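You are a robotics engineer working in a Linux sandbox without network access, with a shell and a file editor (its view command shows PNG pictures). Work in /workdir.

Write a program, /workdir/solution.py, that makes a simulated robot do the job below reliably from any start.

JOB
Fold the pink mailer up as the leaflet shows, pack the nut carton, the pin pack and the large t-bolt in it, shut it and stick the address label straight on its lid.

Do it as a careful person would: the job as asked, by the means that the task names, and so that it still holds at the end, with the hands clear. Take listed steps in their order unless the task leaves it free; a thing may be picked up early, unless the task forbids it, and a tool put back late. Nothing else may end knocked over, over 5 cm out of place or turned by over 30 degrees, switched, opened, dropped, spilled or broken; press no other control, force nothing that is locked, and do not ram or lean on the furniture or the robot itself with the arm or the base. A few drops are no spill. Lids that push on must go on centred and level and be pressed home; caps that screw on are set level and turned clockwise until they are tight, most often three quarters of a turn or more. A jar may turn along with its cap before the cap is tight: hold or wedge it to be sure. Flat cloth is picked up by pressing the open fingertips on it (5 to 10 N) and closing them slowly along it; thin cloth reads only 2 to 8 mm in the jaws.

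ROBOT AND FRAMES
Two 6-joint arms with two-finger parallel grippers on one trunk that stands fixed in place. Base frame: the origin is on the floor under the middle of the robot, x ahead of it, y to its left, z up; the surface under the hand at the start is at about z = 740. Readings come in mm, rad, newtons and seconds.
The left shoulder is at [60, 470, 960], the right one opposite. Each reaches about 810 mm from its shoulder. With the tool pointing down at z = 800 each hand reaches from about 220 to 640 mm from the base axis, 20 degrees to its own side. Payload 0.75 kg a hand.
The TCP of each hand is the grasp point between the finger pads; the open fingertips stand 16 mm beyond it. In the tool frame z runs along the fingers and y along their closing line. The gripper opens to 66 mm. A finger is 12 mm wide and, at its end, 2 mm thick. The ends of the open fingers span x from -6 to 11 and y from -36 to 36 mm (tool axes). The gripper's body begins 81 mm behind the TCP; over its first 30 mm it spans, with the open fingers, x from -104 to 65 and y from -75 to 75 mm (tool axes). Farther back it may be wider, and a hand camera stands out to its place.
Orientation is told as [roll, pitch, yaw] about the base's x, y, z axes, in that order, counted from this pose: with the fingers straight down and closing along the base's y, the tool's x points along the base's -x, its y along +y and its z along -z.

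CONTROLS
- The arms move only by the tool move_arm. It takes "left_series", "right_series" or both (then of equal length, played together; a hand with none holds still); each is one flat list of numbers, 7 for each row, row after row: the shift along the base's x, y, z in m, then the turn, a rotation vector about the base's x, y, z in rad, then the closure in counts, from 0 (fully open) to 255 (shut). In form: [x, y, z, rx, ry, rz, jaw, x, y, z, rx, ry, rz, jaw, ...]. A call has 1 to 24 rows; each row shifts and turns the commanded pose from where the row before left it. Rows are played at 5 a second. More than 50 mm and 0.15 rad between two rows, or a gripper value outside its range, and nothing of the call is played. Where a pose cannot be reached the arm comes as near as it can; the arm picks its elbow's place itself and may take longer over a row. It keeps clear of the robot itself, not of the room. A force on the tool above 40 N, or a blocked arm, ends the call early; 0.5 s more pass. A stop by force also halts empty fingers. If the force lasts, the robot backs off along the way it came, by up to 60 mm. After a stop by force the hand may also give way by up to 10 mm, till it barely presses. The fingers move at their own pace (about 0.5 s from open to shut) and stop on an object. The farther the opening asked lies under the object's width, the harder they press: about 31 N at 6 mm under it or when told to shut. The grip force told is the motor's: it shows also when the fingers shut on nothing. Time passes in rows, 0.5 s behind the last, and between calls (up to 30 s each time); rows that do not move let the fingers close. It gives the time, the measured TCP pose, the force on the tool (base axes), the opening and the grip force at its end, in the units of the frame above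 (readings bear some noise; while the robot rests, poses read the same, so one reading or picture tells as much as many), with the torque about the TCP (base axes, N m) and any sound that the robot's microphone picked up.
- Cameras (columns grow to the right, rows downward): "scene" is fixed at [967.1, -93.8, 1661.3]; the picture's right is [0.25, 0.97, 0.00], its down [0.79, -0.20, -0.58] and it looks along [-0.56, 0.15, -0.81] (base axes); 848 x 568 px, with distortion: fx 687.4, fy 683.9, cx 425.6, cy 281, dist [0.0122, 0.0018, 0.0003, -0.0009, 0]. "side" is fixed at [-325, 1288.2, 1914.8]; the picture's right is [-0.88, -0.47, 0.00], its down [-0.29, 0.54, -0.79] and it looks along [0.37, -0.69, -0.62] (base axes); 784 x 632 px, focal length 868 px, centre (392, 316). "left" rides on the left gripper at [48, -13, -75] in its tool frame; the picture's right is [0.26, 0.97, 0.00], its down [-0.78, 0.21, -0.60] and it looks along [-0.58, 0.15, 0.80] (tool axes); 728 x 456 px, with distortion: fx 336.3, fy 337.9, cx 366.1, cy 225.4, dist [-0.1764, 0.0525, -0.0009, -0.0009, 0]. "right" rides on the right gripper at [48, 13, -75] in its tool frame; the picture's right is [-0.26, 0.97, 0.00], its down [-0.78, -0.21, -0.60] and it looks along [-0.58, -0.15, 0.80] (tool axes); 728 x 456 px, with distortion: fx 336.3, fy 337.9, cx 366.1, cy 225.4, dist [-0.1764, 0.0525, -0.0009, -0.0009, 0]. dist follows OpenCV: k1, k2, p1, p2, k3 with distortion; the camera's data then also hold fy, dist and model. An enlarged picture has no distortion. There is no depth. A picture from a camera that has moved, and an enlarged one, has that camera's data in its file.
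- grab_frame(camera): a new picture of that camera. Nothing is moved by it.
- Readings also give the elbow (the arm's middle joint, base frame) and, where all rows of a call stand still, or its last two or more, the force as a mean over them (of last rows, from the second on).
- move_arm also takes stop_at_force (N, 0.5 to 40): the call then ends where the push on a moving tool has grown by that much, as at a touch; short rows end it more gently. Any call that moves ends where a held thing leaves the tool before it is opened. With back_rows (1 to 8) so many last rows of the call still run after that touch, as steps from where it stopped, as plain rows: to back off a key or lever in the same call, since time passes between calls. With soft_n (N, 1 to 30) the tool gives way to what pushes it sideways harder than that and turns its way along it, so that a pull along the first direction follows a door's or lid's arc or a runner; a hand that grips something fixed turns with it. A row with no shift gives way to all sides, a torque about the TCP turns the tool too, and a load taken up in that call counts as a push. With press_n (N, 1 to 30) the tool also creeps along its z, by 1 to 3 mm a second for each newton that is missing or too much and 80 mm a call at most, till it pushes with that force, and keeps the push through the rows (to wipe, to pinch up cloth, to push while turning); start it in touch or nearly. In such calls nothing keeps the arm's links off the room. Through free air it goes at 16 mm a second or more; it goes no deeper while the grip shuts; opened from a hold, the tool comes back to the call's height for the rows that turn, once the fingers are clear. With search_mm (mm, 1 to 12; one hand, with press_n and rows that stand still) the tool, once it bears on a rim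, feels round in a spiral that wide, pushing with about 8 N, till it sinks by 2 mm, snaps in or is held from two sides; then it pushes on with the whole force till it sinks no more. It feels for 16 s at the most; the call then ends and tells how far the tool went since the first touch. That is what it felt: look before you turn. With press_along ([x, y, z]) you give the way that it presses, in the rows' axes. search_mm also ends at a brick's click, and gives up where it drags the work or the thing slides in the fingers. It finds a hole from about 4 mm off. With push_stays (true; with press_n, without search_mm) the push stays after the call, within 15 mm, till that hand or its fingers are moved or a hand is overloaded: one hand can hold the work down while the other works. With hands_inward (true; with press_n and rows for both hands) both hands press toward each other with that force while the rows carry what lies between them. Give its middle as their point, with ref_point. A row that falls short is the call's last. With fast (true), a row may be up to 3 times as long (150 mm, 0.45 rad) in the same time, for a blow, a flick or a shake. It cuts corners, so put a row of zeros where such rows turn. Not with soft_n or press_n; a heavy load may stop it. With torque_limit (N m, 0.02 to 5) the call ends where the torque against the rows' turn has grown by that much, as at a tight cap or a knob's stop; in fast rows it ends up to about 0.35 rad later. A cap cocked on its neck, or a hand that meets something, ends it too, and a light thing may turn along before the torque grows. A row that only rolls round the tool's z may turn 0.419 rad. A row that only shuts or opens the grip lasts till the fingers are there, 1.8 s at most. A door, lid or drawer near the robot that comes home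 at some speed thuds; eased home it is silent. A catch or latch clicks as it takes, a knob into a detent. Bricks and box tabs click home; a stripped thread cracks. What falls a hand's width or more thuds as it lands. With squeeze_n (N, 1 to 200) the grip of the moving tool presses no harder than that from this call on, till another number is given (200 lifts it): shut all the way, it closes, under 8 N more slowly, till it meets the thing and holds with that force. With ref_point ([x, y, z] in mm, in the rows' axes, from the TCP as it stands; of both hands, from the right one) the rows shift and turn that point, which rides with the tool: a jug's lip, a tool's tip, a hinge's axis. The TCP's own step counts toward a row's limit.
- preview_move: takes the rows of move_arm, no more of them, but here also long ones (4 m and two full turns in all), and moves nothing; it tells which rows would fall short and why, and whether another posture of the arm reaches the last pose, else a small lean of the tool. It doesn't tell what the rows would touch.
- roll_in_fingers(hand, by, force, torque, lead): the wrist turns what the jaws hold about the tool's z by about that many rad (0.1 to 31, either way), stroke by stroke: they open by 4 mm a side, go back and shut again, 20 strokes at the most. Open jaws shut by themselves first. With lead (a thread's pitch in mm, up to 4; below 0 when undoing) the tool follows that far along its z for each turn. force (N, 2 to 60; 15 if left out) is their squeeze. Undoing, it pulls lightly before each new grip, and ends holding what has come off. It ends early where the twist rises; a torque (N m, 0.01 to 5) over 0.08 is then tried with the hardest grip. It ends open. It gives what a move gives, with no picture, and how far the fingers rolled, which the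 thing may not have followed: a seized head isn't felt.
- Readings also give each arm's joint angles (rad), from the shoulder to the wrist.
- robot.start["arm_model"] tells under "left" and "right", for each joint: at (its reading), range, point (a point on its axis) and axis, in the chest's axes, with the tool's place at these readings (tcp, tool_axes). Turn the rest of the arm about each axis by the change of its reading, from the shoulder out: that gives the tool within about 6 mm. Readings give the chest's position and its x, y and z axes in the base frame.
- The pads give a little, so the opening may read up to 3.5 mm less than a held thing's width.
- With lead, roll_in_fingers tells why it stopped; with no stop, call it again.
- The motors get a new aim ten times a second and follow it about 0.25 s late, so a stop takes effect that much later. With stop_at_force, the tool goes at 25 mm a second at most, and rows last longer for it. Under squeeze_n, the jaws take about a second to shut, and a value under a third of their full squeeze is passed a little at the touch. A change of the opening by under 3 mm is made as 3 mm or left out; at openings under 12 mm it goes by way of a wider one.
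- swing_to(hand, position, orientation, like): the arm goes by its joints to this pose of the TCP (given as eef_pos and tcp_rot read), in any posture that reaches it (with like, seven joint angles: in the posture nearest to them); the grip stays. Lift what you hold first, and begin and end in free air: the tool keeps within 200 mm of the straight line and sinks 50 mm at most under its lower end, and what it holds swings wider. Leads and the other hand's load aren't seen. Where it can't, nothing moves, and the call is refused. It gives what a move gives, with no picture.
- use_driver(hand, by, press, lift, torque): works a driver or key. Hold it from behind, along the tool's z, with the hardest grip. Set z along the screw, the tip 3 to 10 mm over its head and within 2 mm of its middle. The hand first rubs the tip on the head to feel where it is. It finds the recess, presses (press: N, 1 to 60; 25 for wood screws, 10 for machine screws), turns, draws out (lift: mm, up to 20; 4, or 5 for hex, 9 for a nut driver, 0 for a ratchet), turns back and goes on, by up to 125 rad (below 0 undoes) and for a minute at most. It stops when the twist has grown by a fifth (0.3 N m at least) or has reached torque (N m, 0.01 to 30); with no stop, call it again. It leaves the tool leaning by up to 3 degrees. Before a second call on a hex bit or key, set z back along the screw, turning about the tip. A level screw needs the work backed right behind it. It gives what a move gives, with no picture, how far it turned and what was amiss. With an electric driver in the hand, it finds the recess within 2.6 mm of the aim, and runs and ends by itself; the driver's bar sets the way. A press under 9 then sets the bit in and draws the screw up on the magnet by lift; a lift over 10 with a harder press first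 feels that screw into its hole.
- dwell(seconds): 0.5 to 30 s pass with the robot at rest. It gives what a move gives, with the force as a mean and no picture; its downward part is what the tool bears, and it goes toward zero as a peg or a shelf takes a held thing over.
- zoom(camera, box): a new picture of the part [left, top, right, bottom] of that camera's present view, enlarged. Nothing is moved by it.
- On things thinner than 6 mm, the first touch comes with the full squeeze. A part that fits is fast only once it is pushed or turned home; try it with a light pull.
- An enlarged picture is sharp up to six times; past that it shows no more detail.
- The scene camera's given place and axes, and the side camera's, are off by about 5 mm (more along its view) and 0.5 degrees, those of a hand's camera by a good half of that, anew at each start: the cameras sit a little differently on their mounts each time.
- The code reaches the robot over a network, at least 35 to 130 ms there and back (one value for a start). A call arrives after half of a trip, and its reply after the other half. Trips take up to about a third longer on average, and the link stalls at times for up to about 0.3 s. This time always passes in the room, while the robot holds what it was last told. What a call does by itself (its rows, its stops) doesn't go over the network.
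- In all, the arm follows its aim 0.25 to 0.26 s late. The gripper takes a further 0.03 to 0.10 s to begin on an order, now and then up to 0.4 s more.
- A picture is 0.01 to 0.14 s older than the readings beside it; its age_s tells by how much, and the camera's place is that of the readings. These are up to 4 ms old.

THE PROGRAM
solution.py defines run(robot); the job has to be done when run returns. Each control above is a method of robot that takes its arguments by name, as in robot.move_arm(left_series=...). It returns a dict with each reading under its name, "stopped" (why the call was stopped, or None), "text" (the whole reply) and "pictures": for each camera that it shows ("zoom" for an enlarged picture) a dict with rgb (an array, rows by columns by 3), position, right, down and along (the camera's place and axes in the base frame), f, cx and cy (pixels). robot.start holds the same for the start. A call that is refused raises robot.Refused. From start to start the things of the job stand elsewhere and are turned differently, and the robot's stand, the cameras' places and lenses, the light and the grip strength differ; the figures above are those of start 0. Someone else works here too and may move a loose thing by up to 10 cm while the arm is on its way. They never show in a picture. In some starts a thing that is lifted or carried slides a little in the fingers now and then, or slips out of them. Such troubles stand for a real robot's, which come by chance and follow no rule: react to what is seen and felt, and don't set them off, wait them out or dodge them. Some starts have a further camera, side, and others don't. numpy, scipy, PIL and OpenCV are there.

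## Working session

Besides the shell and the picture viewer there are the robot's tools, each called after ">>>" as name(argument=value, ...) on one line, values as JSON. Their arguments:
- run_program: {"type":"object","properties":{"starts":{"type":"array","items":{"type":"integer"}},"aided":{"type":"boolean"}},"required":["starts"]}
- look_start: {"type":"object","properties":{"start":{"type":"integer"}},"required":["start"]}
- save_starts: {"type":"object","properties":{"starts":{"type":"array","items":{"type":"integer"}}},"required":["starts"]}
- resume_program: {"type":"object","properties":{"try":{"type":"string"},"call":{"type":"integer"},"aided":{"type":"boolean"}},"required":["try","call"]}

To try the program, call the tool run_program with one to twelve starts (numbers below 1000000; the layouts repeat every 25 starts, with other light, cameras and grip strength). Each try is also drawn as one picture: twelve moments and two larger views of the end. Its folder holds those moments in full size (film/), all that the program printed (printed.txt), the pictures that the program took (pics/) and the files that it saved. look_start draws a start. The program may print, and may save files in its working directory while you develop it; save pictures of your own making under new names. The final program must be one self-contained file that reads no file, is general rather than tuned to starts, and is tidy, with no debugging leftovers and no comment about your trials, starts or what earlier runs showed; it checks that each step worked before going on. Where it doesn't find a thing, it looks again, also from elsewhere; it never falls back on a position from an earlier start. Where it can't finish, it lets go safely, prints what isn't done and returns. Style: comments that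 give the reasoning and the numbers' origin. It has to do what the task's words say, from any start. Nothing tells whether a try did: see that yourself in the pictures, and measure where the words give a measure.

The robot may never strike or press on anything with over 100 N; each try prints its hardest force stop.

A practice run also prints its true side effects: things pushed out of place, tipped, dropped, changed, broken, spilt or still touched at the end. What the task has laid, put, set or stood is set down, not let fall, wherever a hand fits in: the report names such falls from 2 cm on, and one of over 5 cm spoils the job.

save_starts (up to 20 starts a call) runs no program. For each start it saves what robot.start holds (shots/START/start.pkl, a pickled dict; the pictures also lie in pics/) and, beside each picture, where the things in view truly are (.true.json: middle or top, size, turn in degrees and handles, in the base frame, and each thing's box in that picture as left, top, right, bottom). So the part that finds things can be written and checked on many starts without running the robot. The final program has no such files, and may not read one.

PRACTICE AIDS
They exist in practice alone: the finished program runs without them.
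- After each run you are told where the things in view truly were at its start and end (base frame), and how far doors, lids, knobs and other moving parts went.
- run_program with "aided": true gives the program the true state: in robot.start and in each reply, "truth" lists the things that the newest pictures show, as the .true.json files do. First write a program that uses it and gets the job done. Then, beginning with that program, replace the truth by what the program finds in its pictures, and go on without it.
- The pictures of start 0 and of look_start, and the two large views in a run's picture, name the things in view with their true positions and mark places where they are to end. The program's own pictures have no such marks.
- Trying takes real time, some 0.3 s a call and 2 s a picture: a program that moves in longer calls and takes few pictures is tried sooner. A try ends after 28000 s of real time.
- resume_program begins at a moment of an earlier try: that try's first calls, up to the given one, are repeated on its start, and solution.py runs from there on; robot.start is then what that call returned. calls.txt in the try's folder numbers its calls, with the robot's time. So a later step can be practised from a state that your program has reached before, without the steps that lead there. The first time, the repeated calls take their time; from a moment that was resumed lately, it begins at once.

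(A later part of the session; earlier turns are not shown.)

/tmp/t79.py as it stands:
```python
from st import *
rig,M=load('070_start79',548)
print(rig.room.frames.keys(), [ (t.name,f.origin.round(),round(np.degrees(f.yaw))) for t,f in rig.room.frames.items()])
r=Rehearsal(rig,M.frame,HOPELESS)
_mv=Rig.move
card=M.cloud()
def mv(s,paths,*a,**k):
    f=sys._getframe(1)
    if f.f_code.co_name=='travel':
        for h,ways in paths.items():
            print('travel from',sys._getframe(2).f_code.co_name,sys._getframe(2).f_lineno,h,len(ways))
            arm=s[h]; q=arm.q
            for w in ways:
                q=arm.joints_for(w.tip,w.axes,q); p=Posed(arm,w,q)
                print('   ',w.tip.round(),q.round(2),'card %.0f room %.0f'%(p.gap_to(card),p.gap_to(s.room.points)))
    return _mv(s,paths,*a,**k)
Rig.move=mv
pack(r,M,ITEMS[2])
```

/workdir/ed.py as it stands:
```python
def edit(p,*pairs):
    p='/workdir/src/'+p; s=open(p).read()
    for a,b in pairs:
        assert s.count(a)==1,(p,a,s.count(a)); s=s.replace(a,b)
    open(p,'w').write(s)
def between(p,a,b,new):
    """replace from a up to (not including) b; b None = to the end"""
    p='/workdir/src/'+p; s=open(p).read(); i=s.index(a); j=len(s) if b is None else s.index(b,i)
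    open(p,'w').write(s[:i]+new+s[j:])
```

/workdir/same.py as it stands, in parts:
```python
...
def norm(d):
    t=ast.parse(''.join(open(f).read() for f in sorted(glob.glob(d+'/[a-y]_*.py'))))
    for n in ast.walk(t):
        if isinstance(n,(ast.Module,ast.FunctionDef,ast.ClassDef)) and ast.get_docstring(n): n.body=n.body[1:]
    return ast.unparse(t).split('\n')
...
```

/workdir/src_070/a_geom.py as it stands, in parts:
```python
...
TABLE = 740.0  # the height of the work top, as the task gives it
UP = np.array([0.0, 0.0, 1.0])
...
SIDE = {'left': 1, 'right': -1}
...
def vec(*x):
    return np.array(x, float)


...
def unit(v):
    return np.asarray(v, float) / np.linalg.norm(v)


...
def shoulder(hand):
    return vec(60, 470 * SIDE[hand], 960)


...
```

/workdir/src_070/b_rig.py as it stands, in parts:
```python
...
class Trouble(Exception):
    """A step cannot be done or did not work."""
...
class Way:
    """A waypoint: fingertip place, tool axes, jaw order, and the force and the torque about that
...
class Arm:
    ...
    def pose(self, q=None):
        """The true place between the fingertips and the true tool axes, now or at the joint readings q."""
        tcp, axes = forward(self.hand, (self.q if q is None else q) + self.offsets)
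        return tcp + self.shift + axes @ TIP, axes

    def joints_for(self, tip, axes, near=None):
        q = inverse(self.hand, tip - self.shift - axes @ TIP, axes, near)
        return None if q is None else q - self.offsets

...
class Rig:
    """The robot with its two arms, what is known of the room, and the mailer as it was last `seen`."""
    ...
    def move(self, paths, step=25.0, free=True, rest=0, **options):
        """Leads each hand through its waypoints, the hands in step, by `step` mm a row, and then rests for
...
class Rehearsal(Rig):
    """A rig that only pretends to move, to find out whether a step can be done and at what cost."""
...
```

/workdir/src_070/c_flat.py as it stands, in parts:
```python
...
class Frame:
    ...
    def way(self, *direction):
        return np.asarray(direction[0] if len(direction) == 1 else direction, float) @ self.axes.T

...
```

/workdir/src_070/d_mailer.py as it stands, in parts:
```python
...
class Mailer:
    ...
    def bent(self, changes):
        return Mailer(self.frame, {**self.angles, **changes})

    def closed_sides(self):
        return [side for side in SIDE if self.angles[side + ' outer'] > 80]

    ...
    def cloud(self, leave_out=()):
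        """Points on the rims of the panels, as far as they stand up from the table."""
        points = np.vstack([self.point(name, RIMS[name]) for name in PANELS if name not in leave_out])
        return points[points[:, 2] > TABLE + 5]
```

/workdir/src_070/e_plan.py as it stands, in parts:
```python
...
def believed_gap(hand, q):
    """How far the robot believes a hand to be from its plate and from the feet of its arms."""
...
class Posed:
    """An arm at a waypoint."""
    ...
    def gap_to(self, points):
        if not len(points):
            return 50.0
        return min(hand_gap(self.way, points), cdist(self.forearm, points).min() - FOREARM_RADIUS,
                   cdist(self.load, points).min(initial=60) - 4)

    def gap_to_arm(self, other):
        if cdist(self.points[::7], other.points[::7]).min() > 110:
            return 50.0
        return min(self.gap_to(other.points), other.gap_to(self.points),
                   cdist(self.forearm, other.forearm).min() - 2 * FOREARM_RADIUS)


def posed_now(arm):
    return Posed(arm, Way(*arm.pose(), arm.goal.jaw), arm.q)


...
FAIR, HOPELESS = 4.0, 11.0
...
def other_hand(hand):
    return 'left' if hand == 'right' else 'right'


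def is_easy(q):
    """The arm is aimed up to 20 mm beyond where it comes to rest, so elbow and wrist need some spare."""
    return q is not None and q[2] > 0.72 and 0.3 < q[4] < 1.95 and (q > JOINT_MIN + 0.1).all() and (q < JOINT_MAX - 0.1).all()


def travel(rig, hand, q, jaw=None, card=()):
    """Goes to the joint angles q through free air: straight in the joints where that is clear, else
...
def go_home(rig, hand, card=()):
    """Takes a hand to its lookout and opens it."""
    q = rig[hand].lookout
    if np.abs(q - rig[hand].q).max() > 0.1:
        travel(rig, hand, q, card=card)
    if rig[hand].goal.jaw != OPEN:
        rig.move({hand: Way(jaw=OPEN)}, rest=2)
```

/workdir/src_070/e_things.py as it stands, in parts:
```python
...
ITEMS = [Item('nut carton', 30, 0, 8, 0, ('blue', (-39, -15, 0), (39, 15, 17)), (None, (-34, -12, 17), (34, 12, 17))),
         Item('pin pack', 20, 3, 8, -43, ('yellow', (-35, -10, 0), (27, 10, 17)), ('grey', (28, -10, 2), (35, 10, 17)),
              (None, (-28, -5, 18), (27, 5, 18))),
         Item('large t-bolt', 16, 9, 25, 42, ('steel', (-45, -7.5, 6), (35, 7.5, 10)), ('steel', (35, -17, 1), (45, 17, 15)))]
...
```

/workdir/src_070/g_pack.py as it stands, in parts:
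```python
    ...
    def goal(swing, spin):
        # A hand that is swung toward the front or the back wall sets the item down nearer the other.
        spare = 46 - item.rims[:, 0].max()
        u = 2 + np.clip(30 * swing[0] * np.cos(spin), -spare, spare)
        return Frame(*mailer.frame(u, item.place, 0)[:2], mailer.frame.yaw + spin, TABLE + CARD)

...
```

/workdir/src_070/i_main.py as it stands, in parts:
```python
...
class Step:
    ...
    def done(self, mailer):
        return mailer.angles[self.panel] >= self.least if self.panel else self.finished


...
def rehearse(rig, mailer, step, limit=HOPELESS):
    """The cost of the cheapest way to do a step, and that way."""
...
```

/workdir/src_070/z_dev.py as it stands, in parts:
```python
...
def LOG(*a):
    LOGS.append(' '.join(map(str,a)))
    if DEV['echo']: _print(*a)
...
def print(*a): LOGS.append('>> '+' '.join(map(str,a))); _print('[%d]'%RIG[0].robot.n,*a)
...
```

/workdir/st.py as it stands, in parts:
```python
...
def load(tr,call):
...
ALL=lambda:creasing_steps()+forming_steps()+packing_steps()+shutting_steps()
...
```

```bash
cd /workdir; cat > /tmp/e1.py <<'EOF'
from ed import *
between('e_plan.py','def travel(','def go_home(','''def travel(rig, hand, q, jaw=None, card=()):
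    """Goes to the joint angles q through free air: straight in the joints where that is clear, else
    by way of places that lie higher or stand off from what is near."""
    arm, other = rig[hand], posed_now(rig[other_hand(hand)])
    jaw = arm.goal.jaw if jaw is None else jaw
    start = arm.joints_for(arm.goal.tip, arm.goal.axes, arm.q)
    start = arm.q if start is None else start

    def posed(q):
        return Posed(arm, Way(*arm.pose(q), jaw), q)

    def gaps(p):
        return vec(p.points[:, 2].min() - TABLE, p.gap_to(rig.room.points), p.gap_to_arm(other) - 10, p.gap_to(card),
                   believed_gap(hand, p.q))

    def raised(q, by):
        tip, axes = arm.pose(q)
        for share, inward in ((1, 0.3), (1, 0.7), (1, 1.2), (0.6, 1.2)):
            up = arm.joints_for(tip + share * by * (UP + inward * unit((shoulder(hand) - tip) * (0.3, 1, 0))), axes, q)
            if is_easy(up):
                return up
        return q

    def stood_off(q):
        tip, axes = arm.pose(q)
        near = [arm.joints_for(tip + vec(35 * np.cos(a), 35 * np.sin(a), 15), axes, q) for a in np.arange(8) * np.pi / 4]
        return max([q, *filter(is_easy, near)], key=lambda each: gaps(posed(each)).clip(max=35).sum())

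    def routes():
        for a, b in ((start, q), map(stood_off, (start, q))):
            ends = [[], []] if a is start and b is q else [[a], [b]]
            yield ends[0] + ends[1]
            for by in (50, 120, 190):
                yield [*ends[0], raised(a, by), raised(b, by), *ends[1]]
            yield [*ends[0], raised(a, 100), arm.lookout, raised(b, 100), *ends[1]]

    def poses_on(corners):
        poses = []
        for a, b in zip(corners, corners[1:]):
            (p0, _), (p1, _) = arm.pose(a), arm.pose(b)
            count = int(max(np.linalg.norm(p1 - p0) / 30, (np.abs(b - a) * (19, 19, 14, 9, 9, 9)).max())) + 1
            poses += [posed(x) for x in np.linspace(a, b, count + 1)[1:]] * (a is not b)
        return poses

    # 20 mm are wanted all round. Where an end has less, the hand is to gain 1 mm for each 4 that it is off that end.
    ends = [(p.way.tip, gaps(p) - 2) for p in map(posed, (start, q))]
    least = np.min([(20, 20, 20, 12, 20)] + [gap for _, gap in ends], 0)
    best = None
    for route in routes():
        poses = poses_on([start, *route, q]) or [posed(q)]
        have = np.array([gaps(p) for p in poses])
        wanted = np.min([[gap + np.linalg.norm(p.way.tip - tip) / 4 for p in poses] for tip, gap in ends], 0).clip(max=20)
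        spare = (have - least).min()
        merit = (have - wanted).min() + 3 * min(spare, 0)
        if best is None or merit > best[0] + 2:
            best = merit, spare, poses
        if merit > -2:
            break
    if best[1] < -12:
        raise Trouble(f'there is no clear way for the {hand} hand')
    rig.move({hand: [p.way for p in best[2]]}, step=48)


''')
EOF
PYTHONPATH=$PYTHONPATH:/workdir python /tmp/e1.py; cat feas.py | head -40; cat seq.py; time PYTHONPATH=$PYTHONPATH:/workdir python /tmp/t79.py
```

```text
"""rehearse on stored rooms: feas.py stage layout[:x,y,yaw] ..."""
from lib import *
import sys,time
class Robot:
    def __init__(r):
        d=r.start={}
        for h in SIDE:
            q=vec(.7,0,1.5,0,1.6,.7);p,R=forward(h,q);d.update({h+'_eef_pos':p,h+'_tcp_rot':Rotation.from_matrix(R@DOWN_TOOL).as_euler('xyz'),h+'_joint angles':np.insert(q,2,0),h+'_opening':66,h+'_contact_force':np.zeros(3),h+'_torque':np.zeros(3)})
ROOMS=pickle.load(open('rooms.pkl','rb'))
def rig_for(s):
    rig=Rig(Robot()); R=ROOMS[s]
    rig.room=Room({th:Frame(*R[th.name],752 if th in ITEMS else 740) for th in(BOARD,FEEDER,*ITEMS)},R['taken']); return rig,Frame(*R['B'])
BOX={**finished_side('left'),**finished_side('right')}
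def short(w): return ''.join(x[0] for x in w.split() if x!='the')
def line(rig,M,steps,why=False):
    out=[]
    for st in steps:
        res=[]
        for act in st.acts:
            r=Rehearsal(rig,M.frame,HOPELESS)
            try: act(r,M); res.append('%.1f'%r.cost)
            except Trouble as e: res.append('X' if 'get at' in str(e) else 'X(%s)'%str(e)[4:44])
        out.append(short(st.what)+' '+'/'.join(res)); M=M.bent(st.usual)
    return ' | '.join(out)
import lib
if __name__=='__main__':
    stage=sys.argv[1]; steps={'flat':lambda:creasing_steps()+forming_steps(),'pack':packing_steps,'shut':shutting_steps}[stage]()
    for a in sys.argv[2:]:
        s,*p=a.split(':'); rig,B=rig_for(int(s)); M=Mailer(B).bent({} if stage=='flat' else BOX); t=time.time()
        if stage=='shut': rig.room=rig.room.without(*ITEMS)
        if p: x,y,w=eval(p[0]); F=Frame(x,y,rad(w))
        else:
            fr=[Frame(x,y,rad(w)) for x in range(300,421,10) for y in range(-200,101,10) for w in range(-36,37,4)]
            F=next((f for f in sorted(fr,key=lambda f:((f.origin[0]-380)/45)**2+(f.origin[1]/80)**2+(f.yaw/.3)**2) if route(rig,M,f)),B)
        print(s,'from',B.origin[:2].round(),round(np.degrees(B.yaw)),'at',F.origin[:2],round(np.degrees(F.yaw)),line(rig,Mailer(F,M.angles),steps),'%.0fs'%(time.time()-t),flush=True)
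"""the sequence of poses that the program would choose"""
from st import *
for s in sys.argv[1:]:
    if '_' in s: rig,M=load(s,min(pickle.load(open(glob.glob(f'runs/{s}*/states.pkl')[0],'rb')))); B=M.frame
    else: rig,B=rig_for(int(s)); M=Mailer(B); rig.room.edge={1:212,8:205,14:255}.get(int(s),160)
    t=time.process_time(); out='%s (%d %d %d)'%(s,*B.origin[:2].round(),round(np.degrees(B.yaw)))
    for steps in (creasing_steps(),forming_steps(),packing_steps(),shutting_steps()):
        for i,st in enumerate(steps):
            c=rehearse(rig,M,st)[0] if i else np.inf
            if c>FAIR:
                F=best_place(rig,M,steps[i:])
                if F is not M.frame:
                    r=Rehearsal(rig,M.frame,HOPELESS)
                    try: slide_to(r,M,F); e=' s%.1f'%r.cost if r.cost>4 else ''
                    except Trouble as x: e=' SLIDE '+str(x)
                    out+='\n    -> (%d,%d,%d)%s'%(*F.origin[:2],round(np.degrees(F.yaw)),e)
                M=Mailer(F,M.angles); c=rehearse(rig,M,st)[0]
            out+=' %s %.1f'%(short(st.what),c)+'!'*int(c>FAIR); M=M.bent(st.usual)
            if st.what.startswith('pack'): rig.room=rig.room.without(ITEMS[i])
    print(out,'%.0fs'%(time.process_time()-t),flush=True)
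dict_keys([<lib.Thing object at 0x7f2e63a0b230>, <lib.Item object at 0x7f2e63aaaad0>, <lib.Thing object at 0x7f2e63aaac10>]) [('board', array([360., 417., 740.]), 0), ('large t-bolt', array([362., 486., 752.]), -1), ('label', array([ 305., -348.,  740.]), 352)]
travel from carry 68 left 11
    [370. 258. 934.] [ 0.5 -0.   2.   0.4  0.9 -1. ] card 50 room 50
    [379. 280. 919.] [ 0.4  0.   2.   0.3  0.9 -0.9] card 50 room 50
    [385. 303. 904.] [ 0.3  0.   2.   0.3  0.9 -0.8] card 50 room 50
    [390. 327. 889.] [ 0.3  0.1  2.   0.2  0.9 -0.7] card 50 room 50
    [393. 350. 875.] [ 0.2  0.1  2.   0.2  0.9 -0.6] card 50 room 50
    [393. 374. 861.] [ 0.2  0.1  2.   0.2  0.9 -0.5] card 50 room 50
    [392. 397. 848.] [ 0.2  0.2  2.1  0.1  0.9 -0.4] card 50 room 50
    [390. 420. 836.] [ 0.1  0.2  2.1  0.1  0.9 -0.3] card 50 room 50
    [385. 442. 824.] [ 0.1  0.2  2.1  0.1  0.9 -0.2] card 50 room 50
    [379. 464. 812.] [ 0.   0.3  2.1  0.   0.9 -0.2] card 50 room 50
    [371. 486. 801.] [-0.   0.3  2.1 -0.   0.9 -0.1] card 50 room 50
travel from carry 78 left 34
    [368. 485. 838.] [-0.   0.2  2.1 -0.   1.1 -0.1] card 50 room 50
    [365. 484. 856.] [-0.   0.1  2.1 -0.   1.1 -0.1] card 50 room 50
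    [361. 483. 873.] [-0.   0.1  2.1 -0.   1.1 -0.1] card 50 room 50
    [356. 482. 891.] [-0.   0.1  2.  -0.   1.2 -0.1] card 50 room 50
    [350. 481. 908.] [-0.   0.   2.  -0.   1.3 -0.1] card 50 room 50
    [343. 481. 924.] [-0.  -0.   2.  -0.   1.3 -0.1] card 50 room 50
    [335. 480. 941.] [-0.  -0.1  2.  -0.   1.4 -0.1] card 50 room 50
    [347. 467. 944.] [ 0.  -0.1  2.  -0.   1.4 -0.2] card 50 room 50
    [358. 454. 946.] [ 0.1 -0.   1.9 -0.   1.4 -0.3] card 50 room 50
    [369. 439. 949.] [ 0.1  0.   1.9 -0.   1.4 -0.4] card 50 room 50
    [379. 424. 951.] [ 0.2  0.   1.9 -0.   1.4 -0.5] card 50 room 50
    [388. 407. 953.] [ 0.2  0.1  1.8 -0.1  1.4 -0.6] card 50 room 50
    [395. 389. 955.] [ 0.3  0.1  1.8 -0.1  1.4 -0.7] card 50 room 50
    [402. 370. 957.] [ 0.3  0.1  1.7 -0.1  1.4 -0.8] card 50 room 50
    [408. 350. 958.] [ 0.4  0.1  1.7 -0.1  1.4 -0.9] card 50 room 50
    [412. 329. 960.] [ 0.4  0.2  1.6 -0.1  1.4 -1. ] card 50 room 50
    [415. 308. 961.] [ 0.5  0.2  1.6 -0.1  1.5 -1.1] card 50 room 50
    [416. 286. 962.] [ 0.6  0.2  1.6 -0.1  1.5 -1.2] card 50 room 50
    [416. 263. 962.] [ 0.6  0.3  1.5 -0.1  1.5 -1.3] card 50 room 50
    [414. 240. 963.] [ 0.7  0.3  1.5 -0.1  1.5 -1.4] card 50 room 50
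    [411. 217. 963.] [ 0.7  0.3  1.4 -0.1  1.5 -1.5] card 50 room 50
    [406. 193. 964.] [ 0.8  0.3  1.4 -0.1  1.5 -1.6] card 50 room 50
    [399. 170. 964.] [ 0.8  0.4  1.3 -0.1  1.5 -1.7] card 50 room 50
    [391. 146. 963.] [ 0.9  0.4  1.3 -0.2  1.5 -1.8] card 50 room 50
    [381. 123. 963.] [ 0.9  0.4  1.2 -0.2  1.5 -1.9] card 50 room 50
    [369. 100. 962.] [ 1.   0.5  1.2 -0.2  1.5 -2. ] card 46 room 50
    [355.  78. 962.] [ 1.   0.5  1.1 -0.2  1.6 -2.1] card 47 room 50
    [358.  69. 938.] [ 1.   0.5  1.1 -0.2  1.5 -2.1] card 42 room 50
    [360.  61. 915.] [ 1.   0.6  1.2 -0.2  1.5 -2.1] card 40 room 50
    [362.  54. 891.] [ 1.   0.6  1.2 -0.2  1.4 -2. ] card 39 room 50
    [363.  48. 866.] [ 1.   0.7  1.2 -0.2  1.4 -2. ] card 38 room 50
    [363.  42. 842.] [ 1.   0.7  1.2 -0.2  1.3 -2. ] card 36 room 50
    [380.  42. 834.] [ 1.   0.8  1.1 -0.2  1.3 -2. ] card 20 room 50
    [398.  42. 827.] [ 1.   0.8  1.1 -0.2  1.3 -2.1] card 2 room 50
real	0m0.686s
user	0m0.774s
sys	0m0.068s
```

```bash
cd /workdir; cat src/i_main.py
```

```text
# ---------------------------------------------------------------------------------------------
# Sliding the mailer to where the hands have room for their work.
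# ---------------------------------------------------------------------------------------------
def part_way(start, end, share):
    """The frame a share of the way from one to the other."""
    return Frame(*(start.origin + share * (end.origin - start.origin))[:2], start.yaw + share * wrap(end.yaw - start.yaw))


def distance(a, b):
    """How far the outer parts of the mailer move between two frames."""
    return np.linalg.norm(a.origin - b.origin) + 130 * abs(wrap(a.yaw - b.yaw))


def carried(way, start, end, jaw=None, push=(0, 0, 0)):
    """A waypoint that is taken along from one frame to another."""
    return Way(end(start.local(way.tip)), end.axes @ start.axes.T @ way.axes, jaw, push)


def slide(rig, mailer, goal):
    """Two hands slide the flat card or the shut box by pressing on it, as fingers cling to it better
    than the table does (0.4 of the load). One hand takes the open box by a side wall."""
    start, shut = mailer.frame, mailer.angles['lid'] > 80
    pinched = {} if shut else {hand: wall_pinch(mailer, hand) for hand in mailer.closed_sides()}
    on_lid_too = [(165, 55), (80, 55)] if mailer.upright().angles['back'] < 3 else []
    spots = on_own_side((5, 115), (-25, 120), (20, 60), *on_lid_too)
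    press = Press(mailer, on_own_side((0, 66), (25, 66), (-25, 66)), 8, BOX_TOP) if shut else Press(mailer, spots, 10)
    holds, mailer = pinched or dict.fromkeys(SIDE, press), mailer.upright()

    def ways(hand, option):
        way = holds[hand].stroke(hand, option)
        return way + [carried(w, start, goal, w.jaw) for w in (way[-1], way[0])]

    strokes = {hand: Stroke(rig, hand, hold.options(hand), functools.partial(ways, hand), mailer.cloud(hold.touched), -2)
               for hand, hold in holds.items()}
    if pinched:
        grips = dict([best_stroke(rig, strokes.values(), 'box')])
    else:
        grips = dict(zip(SIDE, best_pair(rig, [strokes['left']], strokes, 'mailer')[1:]))
    paths = {}
    for hand, plan in grips.items():
        way = plan.poses[-3].way
        travel(rig, hand, plan.poses[0].q, way.jaw, mailer.cloud())
        holds[hand].take(rig, hand, way)
        push = (0, 0, 0) if pinched else press.force * (0.4 * unit(carried(way, start, goal).tip - way.tip + 1e-6) - UP)
        paths[hand] = [carried(way, start, part_way(start, goal, share), None, push) for share in np.linspace(0, 1, 7)]
    rig.move(paths, step=7, free=False, rest=2)
    for hand in grips:
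        holds[hand].release(rig, hand)
    set_lookouts(rig, goal)


def route(rig, mailer, goal):
    """Frames by way of which the mailer gets to the goal without meeting anything; none if there is no way."""
    start, mailer = mailer.frame, mailer.upright()
    rims = np.vstack([start.local(mailer.point(name, RIMS[name])) for name in PANELS])

    def margin(frame):
        # Only what lies flat passes under the robot's plate.
        points = frame(rims)
        return min(rig.room.gap(points), points[points[:, 2] > TABLE + 20, 0].min(initial=999) - 185)

    if margin(goal) < 10 or goal(RIMS['base'])[:, 0].min() < rig.room.edge:
        return ()
    least, change = min(margin(start) - 2, 6), np.r_[(goal.origin - start.origin)[:2], wrap(goal.yaw - start.yaw)]
    first = np.r_[start.origin[:2], start.yaw]
    corners = [Frame(*(first + shares * change)) for shares in itertools.product((0, 0.5, 1), repeat=3)]
    for corner in [start] + sorted(corners, key=lambda each: distance(start, each) + distance(each, goal)):
        if all(margin(part_way(corner, end, share)) >= least for share in np.linspace(0, 1, 9) for end in (start, goal)):
            return corner, goal
    return ()


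def slide_to(rig, mailer, goal):
    """Slides the mailer by 110 mm at most at a time, and sees each time how far it has followed."""
    for frame in route(rig, mailer, goal):
        for _ in range(6):
            left = distance(mailer.frame, frame)
            if left < 9:
                break
            end = part_way(mailer.frame, frame, 1 / np.ceil(left / 110))
            slide(rig, mailer, end)
            mailer = survey(rig, Mailer(end, mailer.angles), {})
    return mailer


# ---------------------------------------------------------------------------------------------
# The job.
# ---------------------------------------------------------------------------------------------
class Step:
    """acts: the ways to do it, as functions of the rig and the mailer. It is done when its panel stands at
    `least` degrees or more or, if it has none, when an act has passed its own checks. `usual` are the angles
    that it should leave, `loose` the ranges of those that are measured after it, and `doubt` those of further
    ones after trouble. If it fails, panels that cannot be seen well are taken to have the angles `blame`, so
    that they are folded again.
    Above the cost `bearable` a better place is looked for; that limit rises with each search."""

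    def __init__(self, what, acts, panel=None, least=None, usual=(), loose=(), doubt=(), blame=()):
        self.what, self.acts, self.panel, self.least = what, acts, panel, least
        self.usual, self.loose, self.doubt, self.blame = dict(usual), dict(loose), dict(doubt), dict(blame)
        self.attempts, self.finished, self.bearable = 0, False, FAIR

    def done(self, mailer):
        return mailer.angles[self.panel] >= self.least if self.panel else self.finished


def bend(what, panel, least, usual, *acts, loose=(), blame=()):
    """A step that brings one panel to its usual angle."""
    loose = {panel: (-9, min(usual + 30, 111)), **dict(loose)}
    return Step(f'{what} the {panel}', acts, panel, least, {panel: usual}, loose, blame=blame)


def on(side, act):
    return lambda rig, m: act(rig, side, m)


def by_either_hand(act):
    return [on(hand, act) for hand in SIDE]


def creasing_steps():
    """All that needs the blank flat. The inner walls come first, as the hand then tilts low over the base."""
    def lift(name, least, usual, *how):
        return bend('lift', name, least, usual, lambda rig, m: pinch_lift(rig, m, name, *how))

    # A panel must stand high enough for a fingertip to get under its edge: 6 mm or more.
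    steps = [lift(side + ' inner', 12, 20, 56.8, (0,), 5.5, 45, 10) for side in SIDE]
    steps += [lift('front', 6.5, 10, 58.3, (-40, 40, -65, 65), 3.5, 35, 11),
              bend('fold', 'front', 85, 88, fold_front, loose={side + ' front ear': (-30, 12) for side in SIDE})]
    for side in SIDE:
        steps += [lift(side + ' back ear', 8, 15, 49, (0,), 8, 35, 9),
                  bend('fold', side + ' back ear', 80, 92, on(side, fold_back_ear))]
    return steps + [bend('lift', 'back', 36, 45, *by_either_hand(raise_back))]


def forming_steps():
    """The ears go in and the sides are rolled over them. The front ears move weight toward the back, so the
    back wall has to stand a little higher first; that step also sets up a blank that has tipped over."""
    steps = [bend('raise', 'back', 40, 45, *by_either_hand(raise_back))]
    steps += [bend('fold', side + ' front ear', 80, 92, on(side, fold_front_ear), loose={'front': (66, 99)}) for side in SIDE]
    return steps + [Step('form the box', by_either_hand(form_box), usual={**finished_side('left'), **finished_side('right')},
                         loose={'lid': (-12, 12)}, doubt={'back': (30, 93)})]


def packing_steps():
    """The things go in in the order in which the job names them."""
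    return [Step(f'pack the {item.name}', [lambda rig, m, item=item: pack(rig, m, item)]) for item in ITEMS]


def shutting_steps():
    """The flap and the wings are folded while the lid stands upright, and the label goes on last."""
    def flap(hand):
        return lambda rig, m: fold_on_lid(rig, hand, m, 'flap', [(215.5, v * SIDE[hand]) for v in (30, 45)], 40,
                                          LidPinch(m, other_hand(hand)), 115, 2)

    def wing(hand):
        return lambda rig, m: fold_on_lid(rig, hand, m, hand + ' wing', [(u, 77.5 * SIDE[hand]) for u in (149, 156)], 36,
                                          wall_pinch(m, other_hand(hand)), 175, 3.5)

    # A wing below 85 degrees lands on the top of its side wall. A flap above 68 springs the lid open.
    upright = {'lid': (-12, 24)}
    return [bend('fold', 'flap', 45, 63, *map(flap, SIDE), loose=upright),
            bend('fold', 'left wing', 85, 98, wing('left'), loose=upright),
            bend('fold', 'right wing', 85, 98, wing('right'), loose={**upright, 'left wing': (60, 111)}),
            bend('lower', 'lid', 28, 42, lower_lid, blame={side + ' wing': 80 for side in SIDE}),
            Step('shut the lid', [shut_lid], 'lid', 86, {'lid': 90, 'flap': 90}, {'lid': (30, 96), 'flap': (48, 99)}),
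            Step('stick the label on', [stick_label]), Step('press the label down', [press_label])]


def rehearse(rig, mailer, step, limit=HOPELESS):
    """The cost of the cheapest way to do a step, and that way."""
    best = np.inf, None
    for act in step.acts:
        rehearsal = Rehearsal(rig, mailer.frame, min(limit, best[0]))
        try:
            act(rehearsal, mailer)
            best = rehearsal.cost, act
        except Trouble:
            pass
    return best


def best_place(rig, mailer, steps):
    """Where the most of the steps can be done one after the other at a fair cost, or else the first best."""
    def worth(frame):
        state, total = Mailer(frame, mailer.angles), 0.0
        for step in steps:
            cost = rehearse(rig, state, step, FAIR if total else HOPELESS)[0]
            if cost > FAIR:
                return total or -cost
            total, state = total + 10 - cost ** 2 / 2, state.bent(step.usual)
        return total

    mailer = mailer.upright()
    # On a bare table the arms work best at these places: near and askew on the flat blank, then square and farther out.
    usual = Frame(340, 0, -0.25) if mailer.angles['back'] < 30 else Frame(385, -10, 0)

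    def promise(frame):
        # The places are tried in this order: near the good one, and not far to slide.
        x, y, _ = frame.origin - usual.origin
        return (x / 45) ** 2 + (y / 60) ** 2 + ((frame.yaw - usual.yaw) / 0.4) ** 2 + distance(frame, mailer.frame) / 200

    frames = [Frame(x, y, rad(yaw)) for x in range(280, 431, 10) for y in range(-200, 101, 10) for yaw in range(-48, 49, 4)]
    # With the lid half down, the hands have nothing to slide the box by.
    if 27 < mailer.angles['lid'] <= 80:
        return mailer.frame
    # Staying saves a slide, so it gets a bonus. The search goes on the longer, the less it has found.
    here = worth(mailer.frame)
    tried = [(here + (4 if here > 0 else 0.5), mailer.frame)]
    for frame in sorted(frames, key=promise):
        best = max(total for total, _ in tried)
        if best > 7.5 * len(steps) or len(tried) > (16 if best > 14 else 30 if best > 0 else 70):
            break
        if all(distance(frame, other) > 20 + len(tried) / 2 for _, other in tried) and route(rig, mailer, frame):
            total = worth(frame)
            can_go = total <= best or rehearse(rig, mailer, Step('slide', [lambda r, m: slide_to(r, m, frame)]))[1]
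            tried.append((total if can_go else -np.inf, frame))
    return max(tried, key=lambda each: each[0])[1]


def work_through(rig, mailer, steps):
    """Does the first step that is not done, looks at the result, and so on till all are done."""
    cost = np.inf
    while left := [step for step in steps if not step.done(mailer)]:
        step, rig.seen = left[0], mailer
        step.attempts += 1
        if step.attempts > 12:
            raise Trouble(f'could not {step.what}')
        try:
            if cost < np.inf:
                cost, act = rehearse(rig, mailer, step)
            for _ in range(2):
                if cost > step.bearable:
                    step.bearable += 2
                    goal = best_place(rig, mailer, left)
                    mailer = mailer if goal is mailer.frame else slide_to(rig, mailer, goal)
                    cost, act = rehearse(rig, mailer, step)
            rig.check(act, 'there is no room for the hands')
            act(rig, mailer)
            step.finished, mailer, loose = True, mailer.upright().bent(step.usual), step.loose
        except Trouble as trouble:
            print(f'{step.what}: {trouble}')
            withdraw(rig)
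            mailer, loose = rig.seen.upright(), {**step.doubt, **step.loose}
        mailer = survey(rig, mailer, loose)
        if not step.done(mailer):
            mailer = mailer.bent(step.blame)
        for each in steps:
            each.finished = each.done(mailer)
    return mailer


def run(robot):
    """Calibrates the arms, looks over the table and works through the four stages of the job."""
    rig, stages = Rig(robot), [creasing_steps(), forming_steps(), packing_steps(), shutting_steps()]
    try:
        mailer, views = calibrate(rig)
        look_round(rig, mailer, views)
        mailer = survey(rig, mailer, {})
        for steps in stages:
            mailer = work_through(rig, mailer, steps)
    except (Trouble, robot.Refused) as trouble:
        left = [step.what for steps in stages for step in steps if not step.finished]
        print(f'Giving up: {trouble}. Not done:', ', '.join(left))
        withdraw(rig)
```

```bash
cd /workdir; cat > /tmp/e2.py <<'EOF'
from ed import *
between('e_plan.py','    def routes():','    # 20 mm are wanted','''    def routes():
        for a, b in ((start, q), map(stood_off, (start, q))):
            yield [start, a, b, q]
            for by, via in ((50, []), (120, []), (100, [arm.lookout]), (190, [])):
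                yield [start, a, raised(a, by), *via, raised(b, by), b, q]

    def poses_on(corners):
        poses = []
        for a, b in zip(corners, corners[1:]):
            far = np.linalg.norm(arm.pose(b)[0] - arm.pose(a)[0])
            count = int(np.ceil(max(far / 30, (np.abs(b - a) * (19, 19, 14, 9, 9, 9)).max())))
            poses += [posed(x) for x in np.linspace(a, b, count + 1)[1:]]
        return poses or [posed(q)]

''')
edit('e_plan.py',("poses = poses_on([start, *route, q]) or [posed(q)]","poses = poses_on(route)"))
EOF
PYTHONPATH=$PYTHONPATH:/workdir python /tmp/e2.py; cat lib.py; cat > /tmp/ttrav.py <<'EOF'
"""whole rehearsed pipeline with continuous arms: statistics of travel"""
from st import *
import lib
_mv=Rig.move; LOG=[]
def mv(s,paths,*a,**k):
    f=sys._getframe(1)
    if f.f_code.co_name=='travel' and getattr(s,'rec',0):
        card=f.f_locals['card']
        for h,ways in paths.items():
            arm=s[h]; q=arm.q; G=[]
            for w in ways:
                q=arm.joints_for(w.tip,w.axes,q); p=Posed(arm,w,q); G.append((p.gap_to(card),p.gap_to(s.room.points)))
            G=np.array(G); mid=G[2:-3] if len(G)>5 else G[:0]
            LOG.append((sys._getframe(2).f_code.co_name,len(ways),mid[:,0].min(initial=50),mid[:,1].min(initial=50),G[-1,0]))
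    return _mv(s,paths,*a,**k)
Rig.move=mv
for s in sys.argv[1:]:
    S=pickle.load(open(glob.glob(f'runs/{s}*/states.pkl')[0],'rb')); LOG.clear(); t=time.process_time()
    steps=ALL(); done=set()
    for call in sorted(S):
        rig,M=load(s,call)
        st=next((x for x in steps if x.what not in done and not (x.panel and x.done(M) )),None)
        for x in steps:
            if x is st: break
            done.add(x.what)
        if st is None: break
        if st.what.startswith(('form','pack','stick','press')):
            if st.what=='form the box' and len(M.closed_sides())==2: done.add(st.what); continue
            if st.what.startswith('pack') and ITEMS[[ 'pack the '+i.name for i in ITEMS].index(st.what)] not in rig.room.frames: done.add(st.what); continue
            if st.what.startswith(('stick','press')): done.add(st.what)
        c,act=rehearse(rig,M,st)
        if act:
            r=Rehearsal(rig,M.frame,HOPELESS); r.rec=1
            try:
                act(r,M)
                for h in SIDE: go_home(r,h,M.bent(st.usual).cloud())
            except Trouble as e: print('  ',st.what,e)
    L=np.array([x[1:] for x in LOG])
    print(s,'travels',len(L),'rows',int(L[:,0].sum()),'mid card<10:',[(x[0],int(x[2]),int(x[4])) for x in LOG if x[2]<10],'room<10:',[(x[0],int(x[3])) for x in LOG if x[3]<10],'%.0fs'%(time.process_time()-t),flush=True)
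EOF
```

```text
"""exec the sources for offline use"""
import glob,os,pickle,json
import numpy as np
for f in sorted(glob.glob('/workdir/src/[a-y]_*.py')): exec(compile(open(f).read(),f,'exec'))
np.set_printoptions(precision=1,suppress=True,linewidth=170)
def arms_of(tr,call):
    st=pickle.loads(pickle.load(open(glob.glob(f'/workdir/runs/{tr}*/states.pkl')[0],'rb'))[call]); out={}
    for h,d in st['arms'].items():
        a=Arm.__new__(Arm); a.__dict__.update(d); w=Way(); w.__dict__.update(d['goal']); a.goal=w; out[h]=a
    return out,st
```

```bash
cd /workdir; sed -i "s#glob.glob('/workdir/src/\[a-y\]_\*.py')#glob.glob('/workdir/'+os.environ.get('SRC','src')+'/[a-y]_*.py')#" lib.py; head -5 lib.py; nproc; export PYTHONPATH=$PYTHONPATH:/workdir; (SRC=src_070 python /tmp/ttrav.py 070_start79 070_start99 070_start81 063_start57 > /tmp/old.txt 2>&1 &) ; python /tmp/ttrav.py 070_start79 070_start99 070_start81 063_start57 > /tmp/new.txt 2>&1; sleep 3; echo OLD; cat /tmp/old.txt; echo NEW; cat /tmp/new.txt
```

```text
"""exec the sources for offline use"""
import glob,os,pickle,json
import numpy as np
for f in sorted(glob.glob('/workdir/'+os.environ.get('SRC','src')+'/[a-y]_*.py')): exec(compile(open(f).read(),f,'exec'))
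np.set_printoptions(precision=1,suppress=True,linewidth=170)
2
OLD
070_start79 travels 57 rows 1132 mid card<10: [] room<10: [] 12s
070_start99 travels 141 rows 2748 mid card<10: [('go_home', 3, 50), ('carry', 0, 2), ('carry', 9, 1), ('carry', 6, 1), ('go_home', -2, 50)] room<10: [] 35s
070_start81 travels 81 rows 1508 mid card<10: [('go_home', -2, 50)] room<10: [] 16s
063_start57 travels 83 rows 1570 mid card<10: [('go_home', 5, 50), ('go_home', 0, 50)] room<10: [] 16s
NEW
070_start79 travels 57 rows 1137 mid card<10: [] room<10: [] 13s
070_start99 travels 141 rows 2754 mid card<10: [('carry', 9, 1)] room<10: [] 35s
070_start81 travels 81 rows 1512 mid card<10: [] room<10: [] 16s
063_start57 travels 83 rows 1581 mid card<10: [('go_home', 0, 50)] room<10: [] 16s
```

```bash
cd /workdir; cat an_share.py; cat an_col.py; cat t_things.py; sed -n 1,142p src/z_dev.py
```

```text
import glob,re,sys
for d in sorted(glob.glob('runs/06[023]_*')+glob.glob('runs/07*_*')):
    try: L=open(d+'/log.txt').read().split('\n')
    except: continue
    out={}; cur='init'
    for l in L:
        m=re.search(r'== pack the (\w+)',l)
        if m: cur=m[1]
        m=re.match(r'\s+share (nut|pin|large) \S+ (\S+)',l)
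        if m: out.setdefault(m[1],[]).append(m[2].replace('0.','.'))
    if out: print(d[5:].replace('_start',':'),' | '.join(' '.join(v[:5]) for v in out.values()))
from lib import *
import json,sys
def cam(p):
    j=json.load(open(p.replace('.png','.json'))); j['rgb']=cv2.imread(p)[...,::-1].copy(); return Camera(j)
if __name__=='__main__':
    P='runs/070_start80/pics/'; ims=[]
    for n,col,th,lvl in (('621','yellow',ITEMS[1],741.6),('624','yellow',ITEMS[1],741.6),('668','steel',ITEMS[2],752)):
        c=cam(P+n+'_zoom.png'); v=View(c)
        F=search(th,[v],lvl,np.ones(CELLS.shape[:2],bool)&(CELLS[...,0]>230)&(CELLS[...,0]<500)&(np.abs(CELLS[...,1])<330)); F2,sh=refine(th,[v],F); print(n,F.origin,np.degrees(F.yaw),F2.origin,np.degrees(F2.yaw),sh)
        im=c.rgb[...,::-1].copy(); m=cv2.cvtColor(np.uint8(v.colours[col].astype(int)+127),cv2.COLOR_GRAY2BGR)
        for _,k in th.parts:
            for x in (im,m): cv2.polylines(x,[convex(c.project(F2(k)))],True,(0,255,0),1,shift=4)
        ims.append(np.vstack([im,m]))
    cv2.imwrite('v/a.png',cv2.resize(np.hstack(ims),None,fx=.7,fy=.7))
from mos import *
import time,sys
def way_of(c,h):
    g=SIDE[h]; m=np.column_stack([unit((.26*g,.97,0)),unit((-.78,.21*g,-.6)),unit((-.58,.15*g,.8))]); R=c.axes@np.linalg.inv(m)
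    return Way(c.place+R@(TIP-vec(48,-13*g,-75)),R,OPEN)
def views(D):
    A=arms(D); cal=[(h,A[h].true_camera(Camera(p),st)) for h,st,p,ok in D['views']]
    return [View(c,way_of(c,h)) for h,c in cal],{k:View(Camera(*D[k]),way_of(Camera(*D[k]),k[0])) for k in D if isinstance(k,tuple)}
def tf(D,n):
    T=D['truth']; B=tblank(T); Bc=Frame(*D['B']); t=T[{'board':'sample board','label':'address label'}.get(n,n)]
    F=Frame(*Bc(B.local(vec(*t['centre'])))[:2],rad(t['yaw']+(90 if n=='label' else -90))+Bc.yaw-B.yaw,740 if n in('board','label') else 752)
    return Frame(*F(-40,0,0)[:2],F.yaw) if n=='label' else F
def d(F,T,sym): return '%4.1f %4.1f %4.1f'%(*T.local(F.origin)[:2],(np.degrees(F.yaw-T.yaw)+sym/2)%sym-sym/2)
if __name__=='__main__':
  for s in ST:
    D=load(s); cal,V=views(D); out='%2d'%s; t0=time.time()
    for th,h in[(BOARD,'left'),(FEEDER,'right')]+[(i,'left') for i in ITEMS]:
        T=tf(D,th.name); sym=180 if th.name in('board','nut carton') else 360; ok=(CELLS[...,0]>190)&(CELLS[...,0]<620)
        if th in(BOARD,FEEDER):
            vs=[V[h,0],V[h,1],cal[6],cal[13]]; F,sh=refine(th,vs,search(th,vs,T.origin[2],ok&(CELLS[...,1]*SIDE[h]>0))); out+=' | rough '+d(F,T,sym)+' %.2f'%sh
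        vs=[V[h,'z']]; F,sh=refine(th,vs,search(th,vs,T.origin[2],ok)); out+=' | '+th.name[:3]+' '+d(F,T,sym)+' %.2f'%sh
    print(out,'%.0fs'%(time.time()-t0),flush=True)

# ------------------------------------------------------------------ DEV ONLY
import pickle, time, sys
np.set_printoptions(precision=1, suppress=True, linewidth=200)
class Spy:
    def __init__(s, robot):
        s._r=robot; s.start=robot.start; s.Refused=robot.Refused; s.n=0; s.truth={}; s.t=0; s._truth(robot.start)
    def _truth(s,r):
        for t in r.get('truth') or []: s.truth[t['name'].replace('pink mailer ','')]=dict(t,call=s.n)
    def __getattr__(s,name):
        f=getattr(s._r,name)
        def g(**k):
            r=f(**k); s.n+=1; s._truth(r); s.t=r.get('time_s',s.t); s.last=r
            for l in r['text'].split('\n'):
                if any(x in l for x in('short','stopped','sound','hear','click','thud','slip','left the')): LOG('   ! call',s.n,l[:130])
            return r
        return g
LOGS=[]; STEPS=[]; STATES={}; DEV=dict(snap=(),stop=None,echo=False,mm=150,cams=('scene',),keep=False); CAMS={}; RIG=[]
def LOG(*a):
    LOGS.append(' '.join(map(str,a)))
    if DEV['echo']: _print(*a)
_print=print
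def print(*a): LOGS.append('>> '+' '.join(map(str,a))); _print('[%d]'%RIG[0].robot.n,*a)
TN={'front':'front wall','back':'back wall','lid':'lid','flap':'tuck flap'}
for _s in SIDE: TN.update({_s+' front ear':_s+' front ear',_s+' back ear':_s+' back ear',_s+' outer':_s+' outer wall',_s+' top':_s+' wall top',_s+' inner':_s+' inner wall',_s+' wing':_s+' lid wing'})
def AB(n): return ''.join(w[0] for w in n.split()) if ' ' in n else n
def true_frame(spy): m=spy.truth['pink mailer']; return Frame(*m['centre'][:2],rad(m['yaw']+90))
def angles(spy,fresh=3,M=None,loose=()):
    if 'pink mailer' not in spy.truth: return ' '.join('%s=%d'%(AB(k),M.angles[k]) for k in loose)
    m=spy.truth['pink mailer']; out='true (%.1f %.1f %.1f) t%s'%(*m['centre'][:2],m['yaw']+90,m['tilt'])
    for k,n in TN.items():
        t=spy.truth.get(n); t=t['now'] if t and t['call']>spy.n-fresh else None
        if M is None:
            if t is not None and abs(t)>1.5 and (abs(t-90)>2.6 or k in('lid','flap','front','back')): out+=' %s=%d'%(AB(k),t)
        elif k in loose or (t is not None and abs(t-M.angles[k])>3.5): out+=' %s=%d/%s'%(AB(k),M.angles[k],'?' if t is None else int(t))
    return out
def err(rig,h):
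    a=rig[h]; p,R=a.pose(); return '%s dP %s F %s op %.1f'%(h[0],p-a.goal.tip,a.force.round(),a.opening)
def snap(rig,name,point,mm,cams):
    spy=rig.robot
    for cam in cams:
        if cam in SIDE: rgb=spy.grab_frame(camera=cam)['pictures'][cam]['rgb']
        elif cam in CAMS:
            c=Camera(CAMS[cam]); u=c.project(point); h=mm*c.focal[0]/((point-c.place)@c.axes[:,2]); H,W=c.rgb.shape[:2]; w=h*W/H
            l=np.clip(u[0]-w,0,W-2*w);t=np.clip(u[1]-h,0,H-2*h)
            rgb=spy.zoom(camera=cam,box=[int(x) for x in(l,t,l+2*w,t+2*h)])['pictures']['zoom']['rgb']
        else: continue
        cv2.imwrite('s_%04d_%s_%s.jpg'%(spy.n,name,cam),rgb[...,::-1])
THINGS={t.name:t for t in(BOARD,FEEDER,*ITEMS)}
def fr(f): return (*f.origin[:2],f.yaw,f.origin[2])
def save(rig,M):
    STATES[rig.robot.n]=pickle.dumps(dict(n=rig.robot.n,arms={h:{k:(dict(v.__dict__) if isinstance(v,Way) else v) for k,v in a.__dict__.items() if k!='eye'} for h,a in rig.arms.items()},
        M=(fr(M.frame),M.angles),frames={t.name:fr(f) for t,f in rig.room.frames.items()},clutter=np.packbits(rig.room.clutter),table=np.packbits(rig.room.table),done=[s.what for s in STEPS if s.finished],cams={k:dict(v,rgb=np.zeros(v['rgb'].shape[:2]+(0,),'u1')) for k,v in CAMS.items()}))
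class Stop(Exception): pass
def wrap_(name,after):
    f=globals()[name]
    def g(rig,*a,**k):
        r=f(rig,*a,**k)
        if rig.real: after(rig,r,sys._getframe(1).f_code.co_name,*a,**k)
        return r
    globals()[name]=g
def _survey(rig,M,caller,old,loose,*a,**k):
    LOG('%4d %4.0fs seen (%.1f %.1f %.1f)'%(rig.robot.n,rig.robot.t,*M.frame.origin[:2],np.degrees(M.frame.yaw)),angles(rig.robot,3,M,loose),'sh',SH[-1])
    DEV['M']=M
    if caller in('work_through','run','slide_to'): save(rig,M)
wrap_('survey',_survey)
SH=[0]; _fit=fit_mailer
def fit_mailer(cams,M,loose,*a,**k):
    r=_fit(cams,M,loose,*a,**k); SH.append([round(float(s.share(r[0])),2) for s in r[1]]); spy=RIG[0].robot
    if DEV['keep'] or min(SH[-1])<.8: pickle.dump(dict(cams=[(c.picture,c.place,c.axes) for c in cams],M=(fr(M.frame),M.angles),loose=loose,truth=spy.truth),open('view_%04d.pkl'%spy.n,'wb'))
    return r
_o=lambda c:(np.round(np.hstack(c.option),2).tolist(),round(float(c.cost),1))
wrap_('best_hand',lambda rig,r,c,hands,o,s,card,what,*a,**k:LOG('     plan',what,r[0][0],_o(r[1])))
wrap_('best_pair',lambda rig,r,c,f,s,what,*a:LOG('     plan',what,r[0][0],_o(r[1]),_o(r[2])))
wrap_('best_place',lambda rig,r,c,M,steps:LOG('  PLACE',r.origin[:2].round(),round(np.degrees(r.yaw)),'edge',rig.room.edge,'cpu %.0f'%time.process_time()))
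def _loc(rig,F,c,M,th,*a,**k):
    t=rig.robot.truth.get({'board':'sample board','label':'address label'}.get(th.name,th.name)); P=F(40,0,0) if th is FEEDER else F.origin
    LOG('%4d located'%rig.robot.n,th.name,P,round(np.degrees(F.yaw)),t and (t['centre'],t['yaw']+(90 if th is FEEDER else -90),t['tilt']))
wrap_('locate',_loc)
wrap_('seen_again',lambda rig,F,c,h,th,old:_loc(rig,F,c,None,th) or LOG('      shift',old.local(F.origin)))
_rf=refine
def refine(th,v,f,**k):
    r=_rf(th,v,f,**k); LOG('        share',th.name,'%.2f'%r[1],f.local(r[0].origin) if k else ''); return r
wrap_('spot_in_box',lambda rig,F,c,M,th:_loc(rig,F,c,M,th) if F else LOG('      NOT in box',th.name))
wrap_('look_round',lambda rig,r,c,M,views:LOG('   table',CELLS[rig.room.table>0].min(0),CELLS[rig.room.table>0].max(0)) or cv2.imwrite('table.png',np.dstack([np.uint8(127+127*mosaic(views,'wood',TABLE)),rig.room.table*255,rig.room.clutter*255])[::-1,::-1]))
wrap_('label_on_lid',lambda rig,F,c,M:LOG('      label',F and (M.frame.local(F(40,0,0)),round(np.degrees(F.yaw-M.frame.yaw),1))))
wrap_('felt_height',lambda rig,r,*a:LOG('       felt %.1f'%r))
_fa=fit_arms
def fit_arms(*a):
    r=_fa(*a); LOG('calibrated',r[1].round(),r[0].origin,'%.1f'%np.degrees(r[0].yaw)); return r
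_si=Step.__init__
def _init(s,what,acts,*a,**k):
    def w(act):
        def g(rig,M):
            if rig.real:
                if DEV['stop'] and DEV['stop'] in what or rig.robot.n>DEV.get('max',9999): raise Stop
                LOG('%4d =='%rig.robot.n,what,s.attempts); DEV['now']=what
            return act(rig,M)
        return g
    _si(s,what,[w(x) for x in acts],*a,**k); STEPS.append(s)
Step.__init__=_init
_mv=Rig.move
def _move(rig,paths,*a,**k):
    try: _mv(rig,paths,*a,**k)
    except Trouble:
        if rig.real:
            f=sys._getframe(1); LOG('   trouble in',f.f_code.co_name,f.f_lineno,*[(err(rig,h),rig[h].pose()[0]) for h in SIDE]); snap(rig,'trouble',rig[list(paths)[0]].pose()[0],150,('scene','side'))
        raise
    f=sys._getframe(1)
    if rig.real and any(x==f.f_code.co_name or x=='%s:%d'%(f.f_code.co_name,f.f_lineno) for x in DEV['snap']) and DEV.get('in','') in DEV.get('now',''):
        h=list(paths)[0]; snap(rig,f.f_code.co_name,rig[h].pose()[0],DEV['mm'],[h if c=='hand' else c for c in DEV['cams']]+[h]*(f.f_code.co_name in DEV.get('hand',()))); LOG('%4d    '%rig.robot.n,f.f_code.co_name,f.f_lineno,angles(rig.robot,len(DEV['cams'])),err(rig,h))
Rig.move=_move
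_ri=Rig.__init__
def _rinit(rig,robot): _ri(rig,robot); RIG.append(rig)
Rig.__init__=_rinit
def restore(robot,st):
    rig=Rig(robot); robot.n=st['n']; CAMS.update(st['cams'])
    for h,d in st['arms'].items():
        for k,v in d.items():
            if k=='goal': w=Way(); w.__dict__.update(v); v=w
            setattr(rig[h],k,v)
    rig.room=Room({THINGS[n]:Frame(*f) for n,f in st['frames'].items()},np.unpackbits(st['clutter']).reshape(CELLS.shape[:2]),np.unpackbits(st['table']).reshape(CELLS.shape[:2]) if 'table' in st else np.uint8(CELLS[...,0]>st['edge']))
    return rig,Mailer(Frame(*st['M'][0]),st['M'][1])
def resumed(robot):
    rig,M=restore(robot,STATE); stages=[creasing_steps(),forming_steps(),packing_steps(),shutting_steps()]
    for s in STEPS: s.finished=s.what in STATE['done']
    if DEV.get('stay',1):
        bp=best_place; n=[0]
        def first(rig,M,steps):
            n[0]+=1; return M.frame if n[0]==1 and rehearse(rig,M,steps[0])[1] else bp(rig,M,steps)
        globals()['best_place']=first
    try:
        for steps in stages: M=work_through(rig,M,steps)
    except Trouble as t: print('giving up',t); withdraw(rig)
_run=run
def run(robot):
    robot=Spy(robot); CAMS.update({k:v for k,v in robot.start['pictures'].items() if k not in SIDE}); t=time.process_time()
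    try: (DEV.get('run') or (resumed if STATE else _run))(robot)
    except Stop: pass
    finally:
        pickle.dump(STATES,open('states.pkl','wb')); pickle.dump(robot.truth,open('truth.pkl','wb')); open('log.txt','w').write('\n'.join(LOGS)+'\n')
        _print('end: call',robot.n,'t %.0f cpu %.0f'%(robot.t,time.process_time()-t),'retries',[(s.what,s.attempts) for s in STEPS if s.attempts>1],'last',DEV.get('now'))
```

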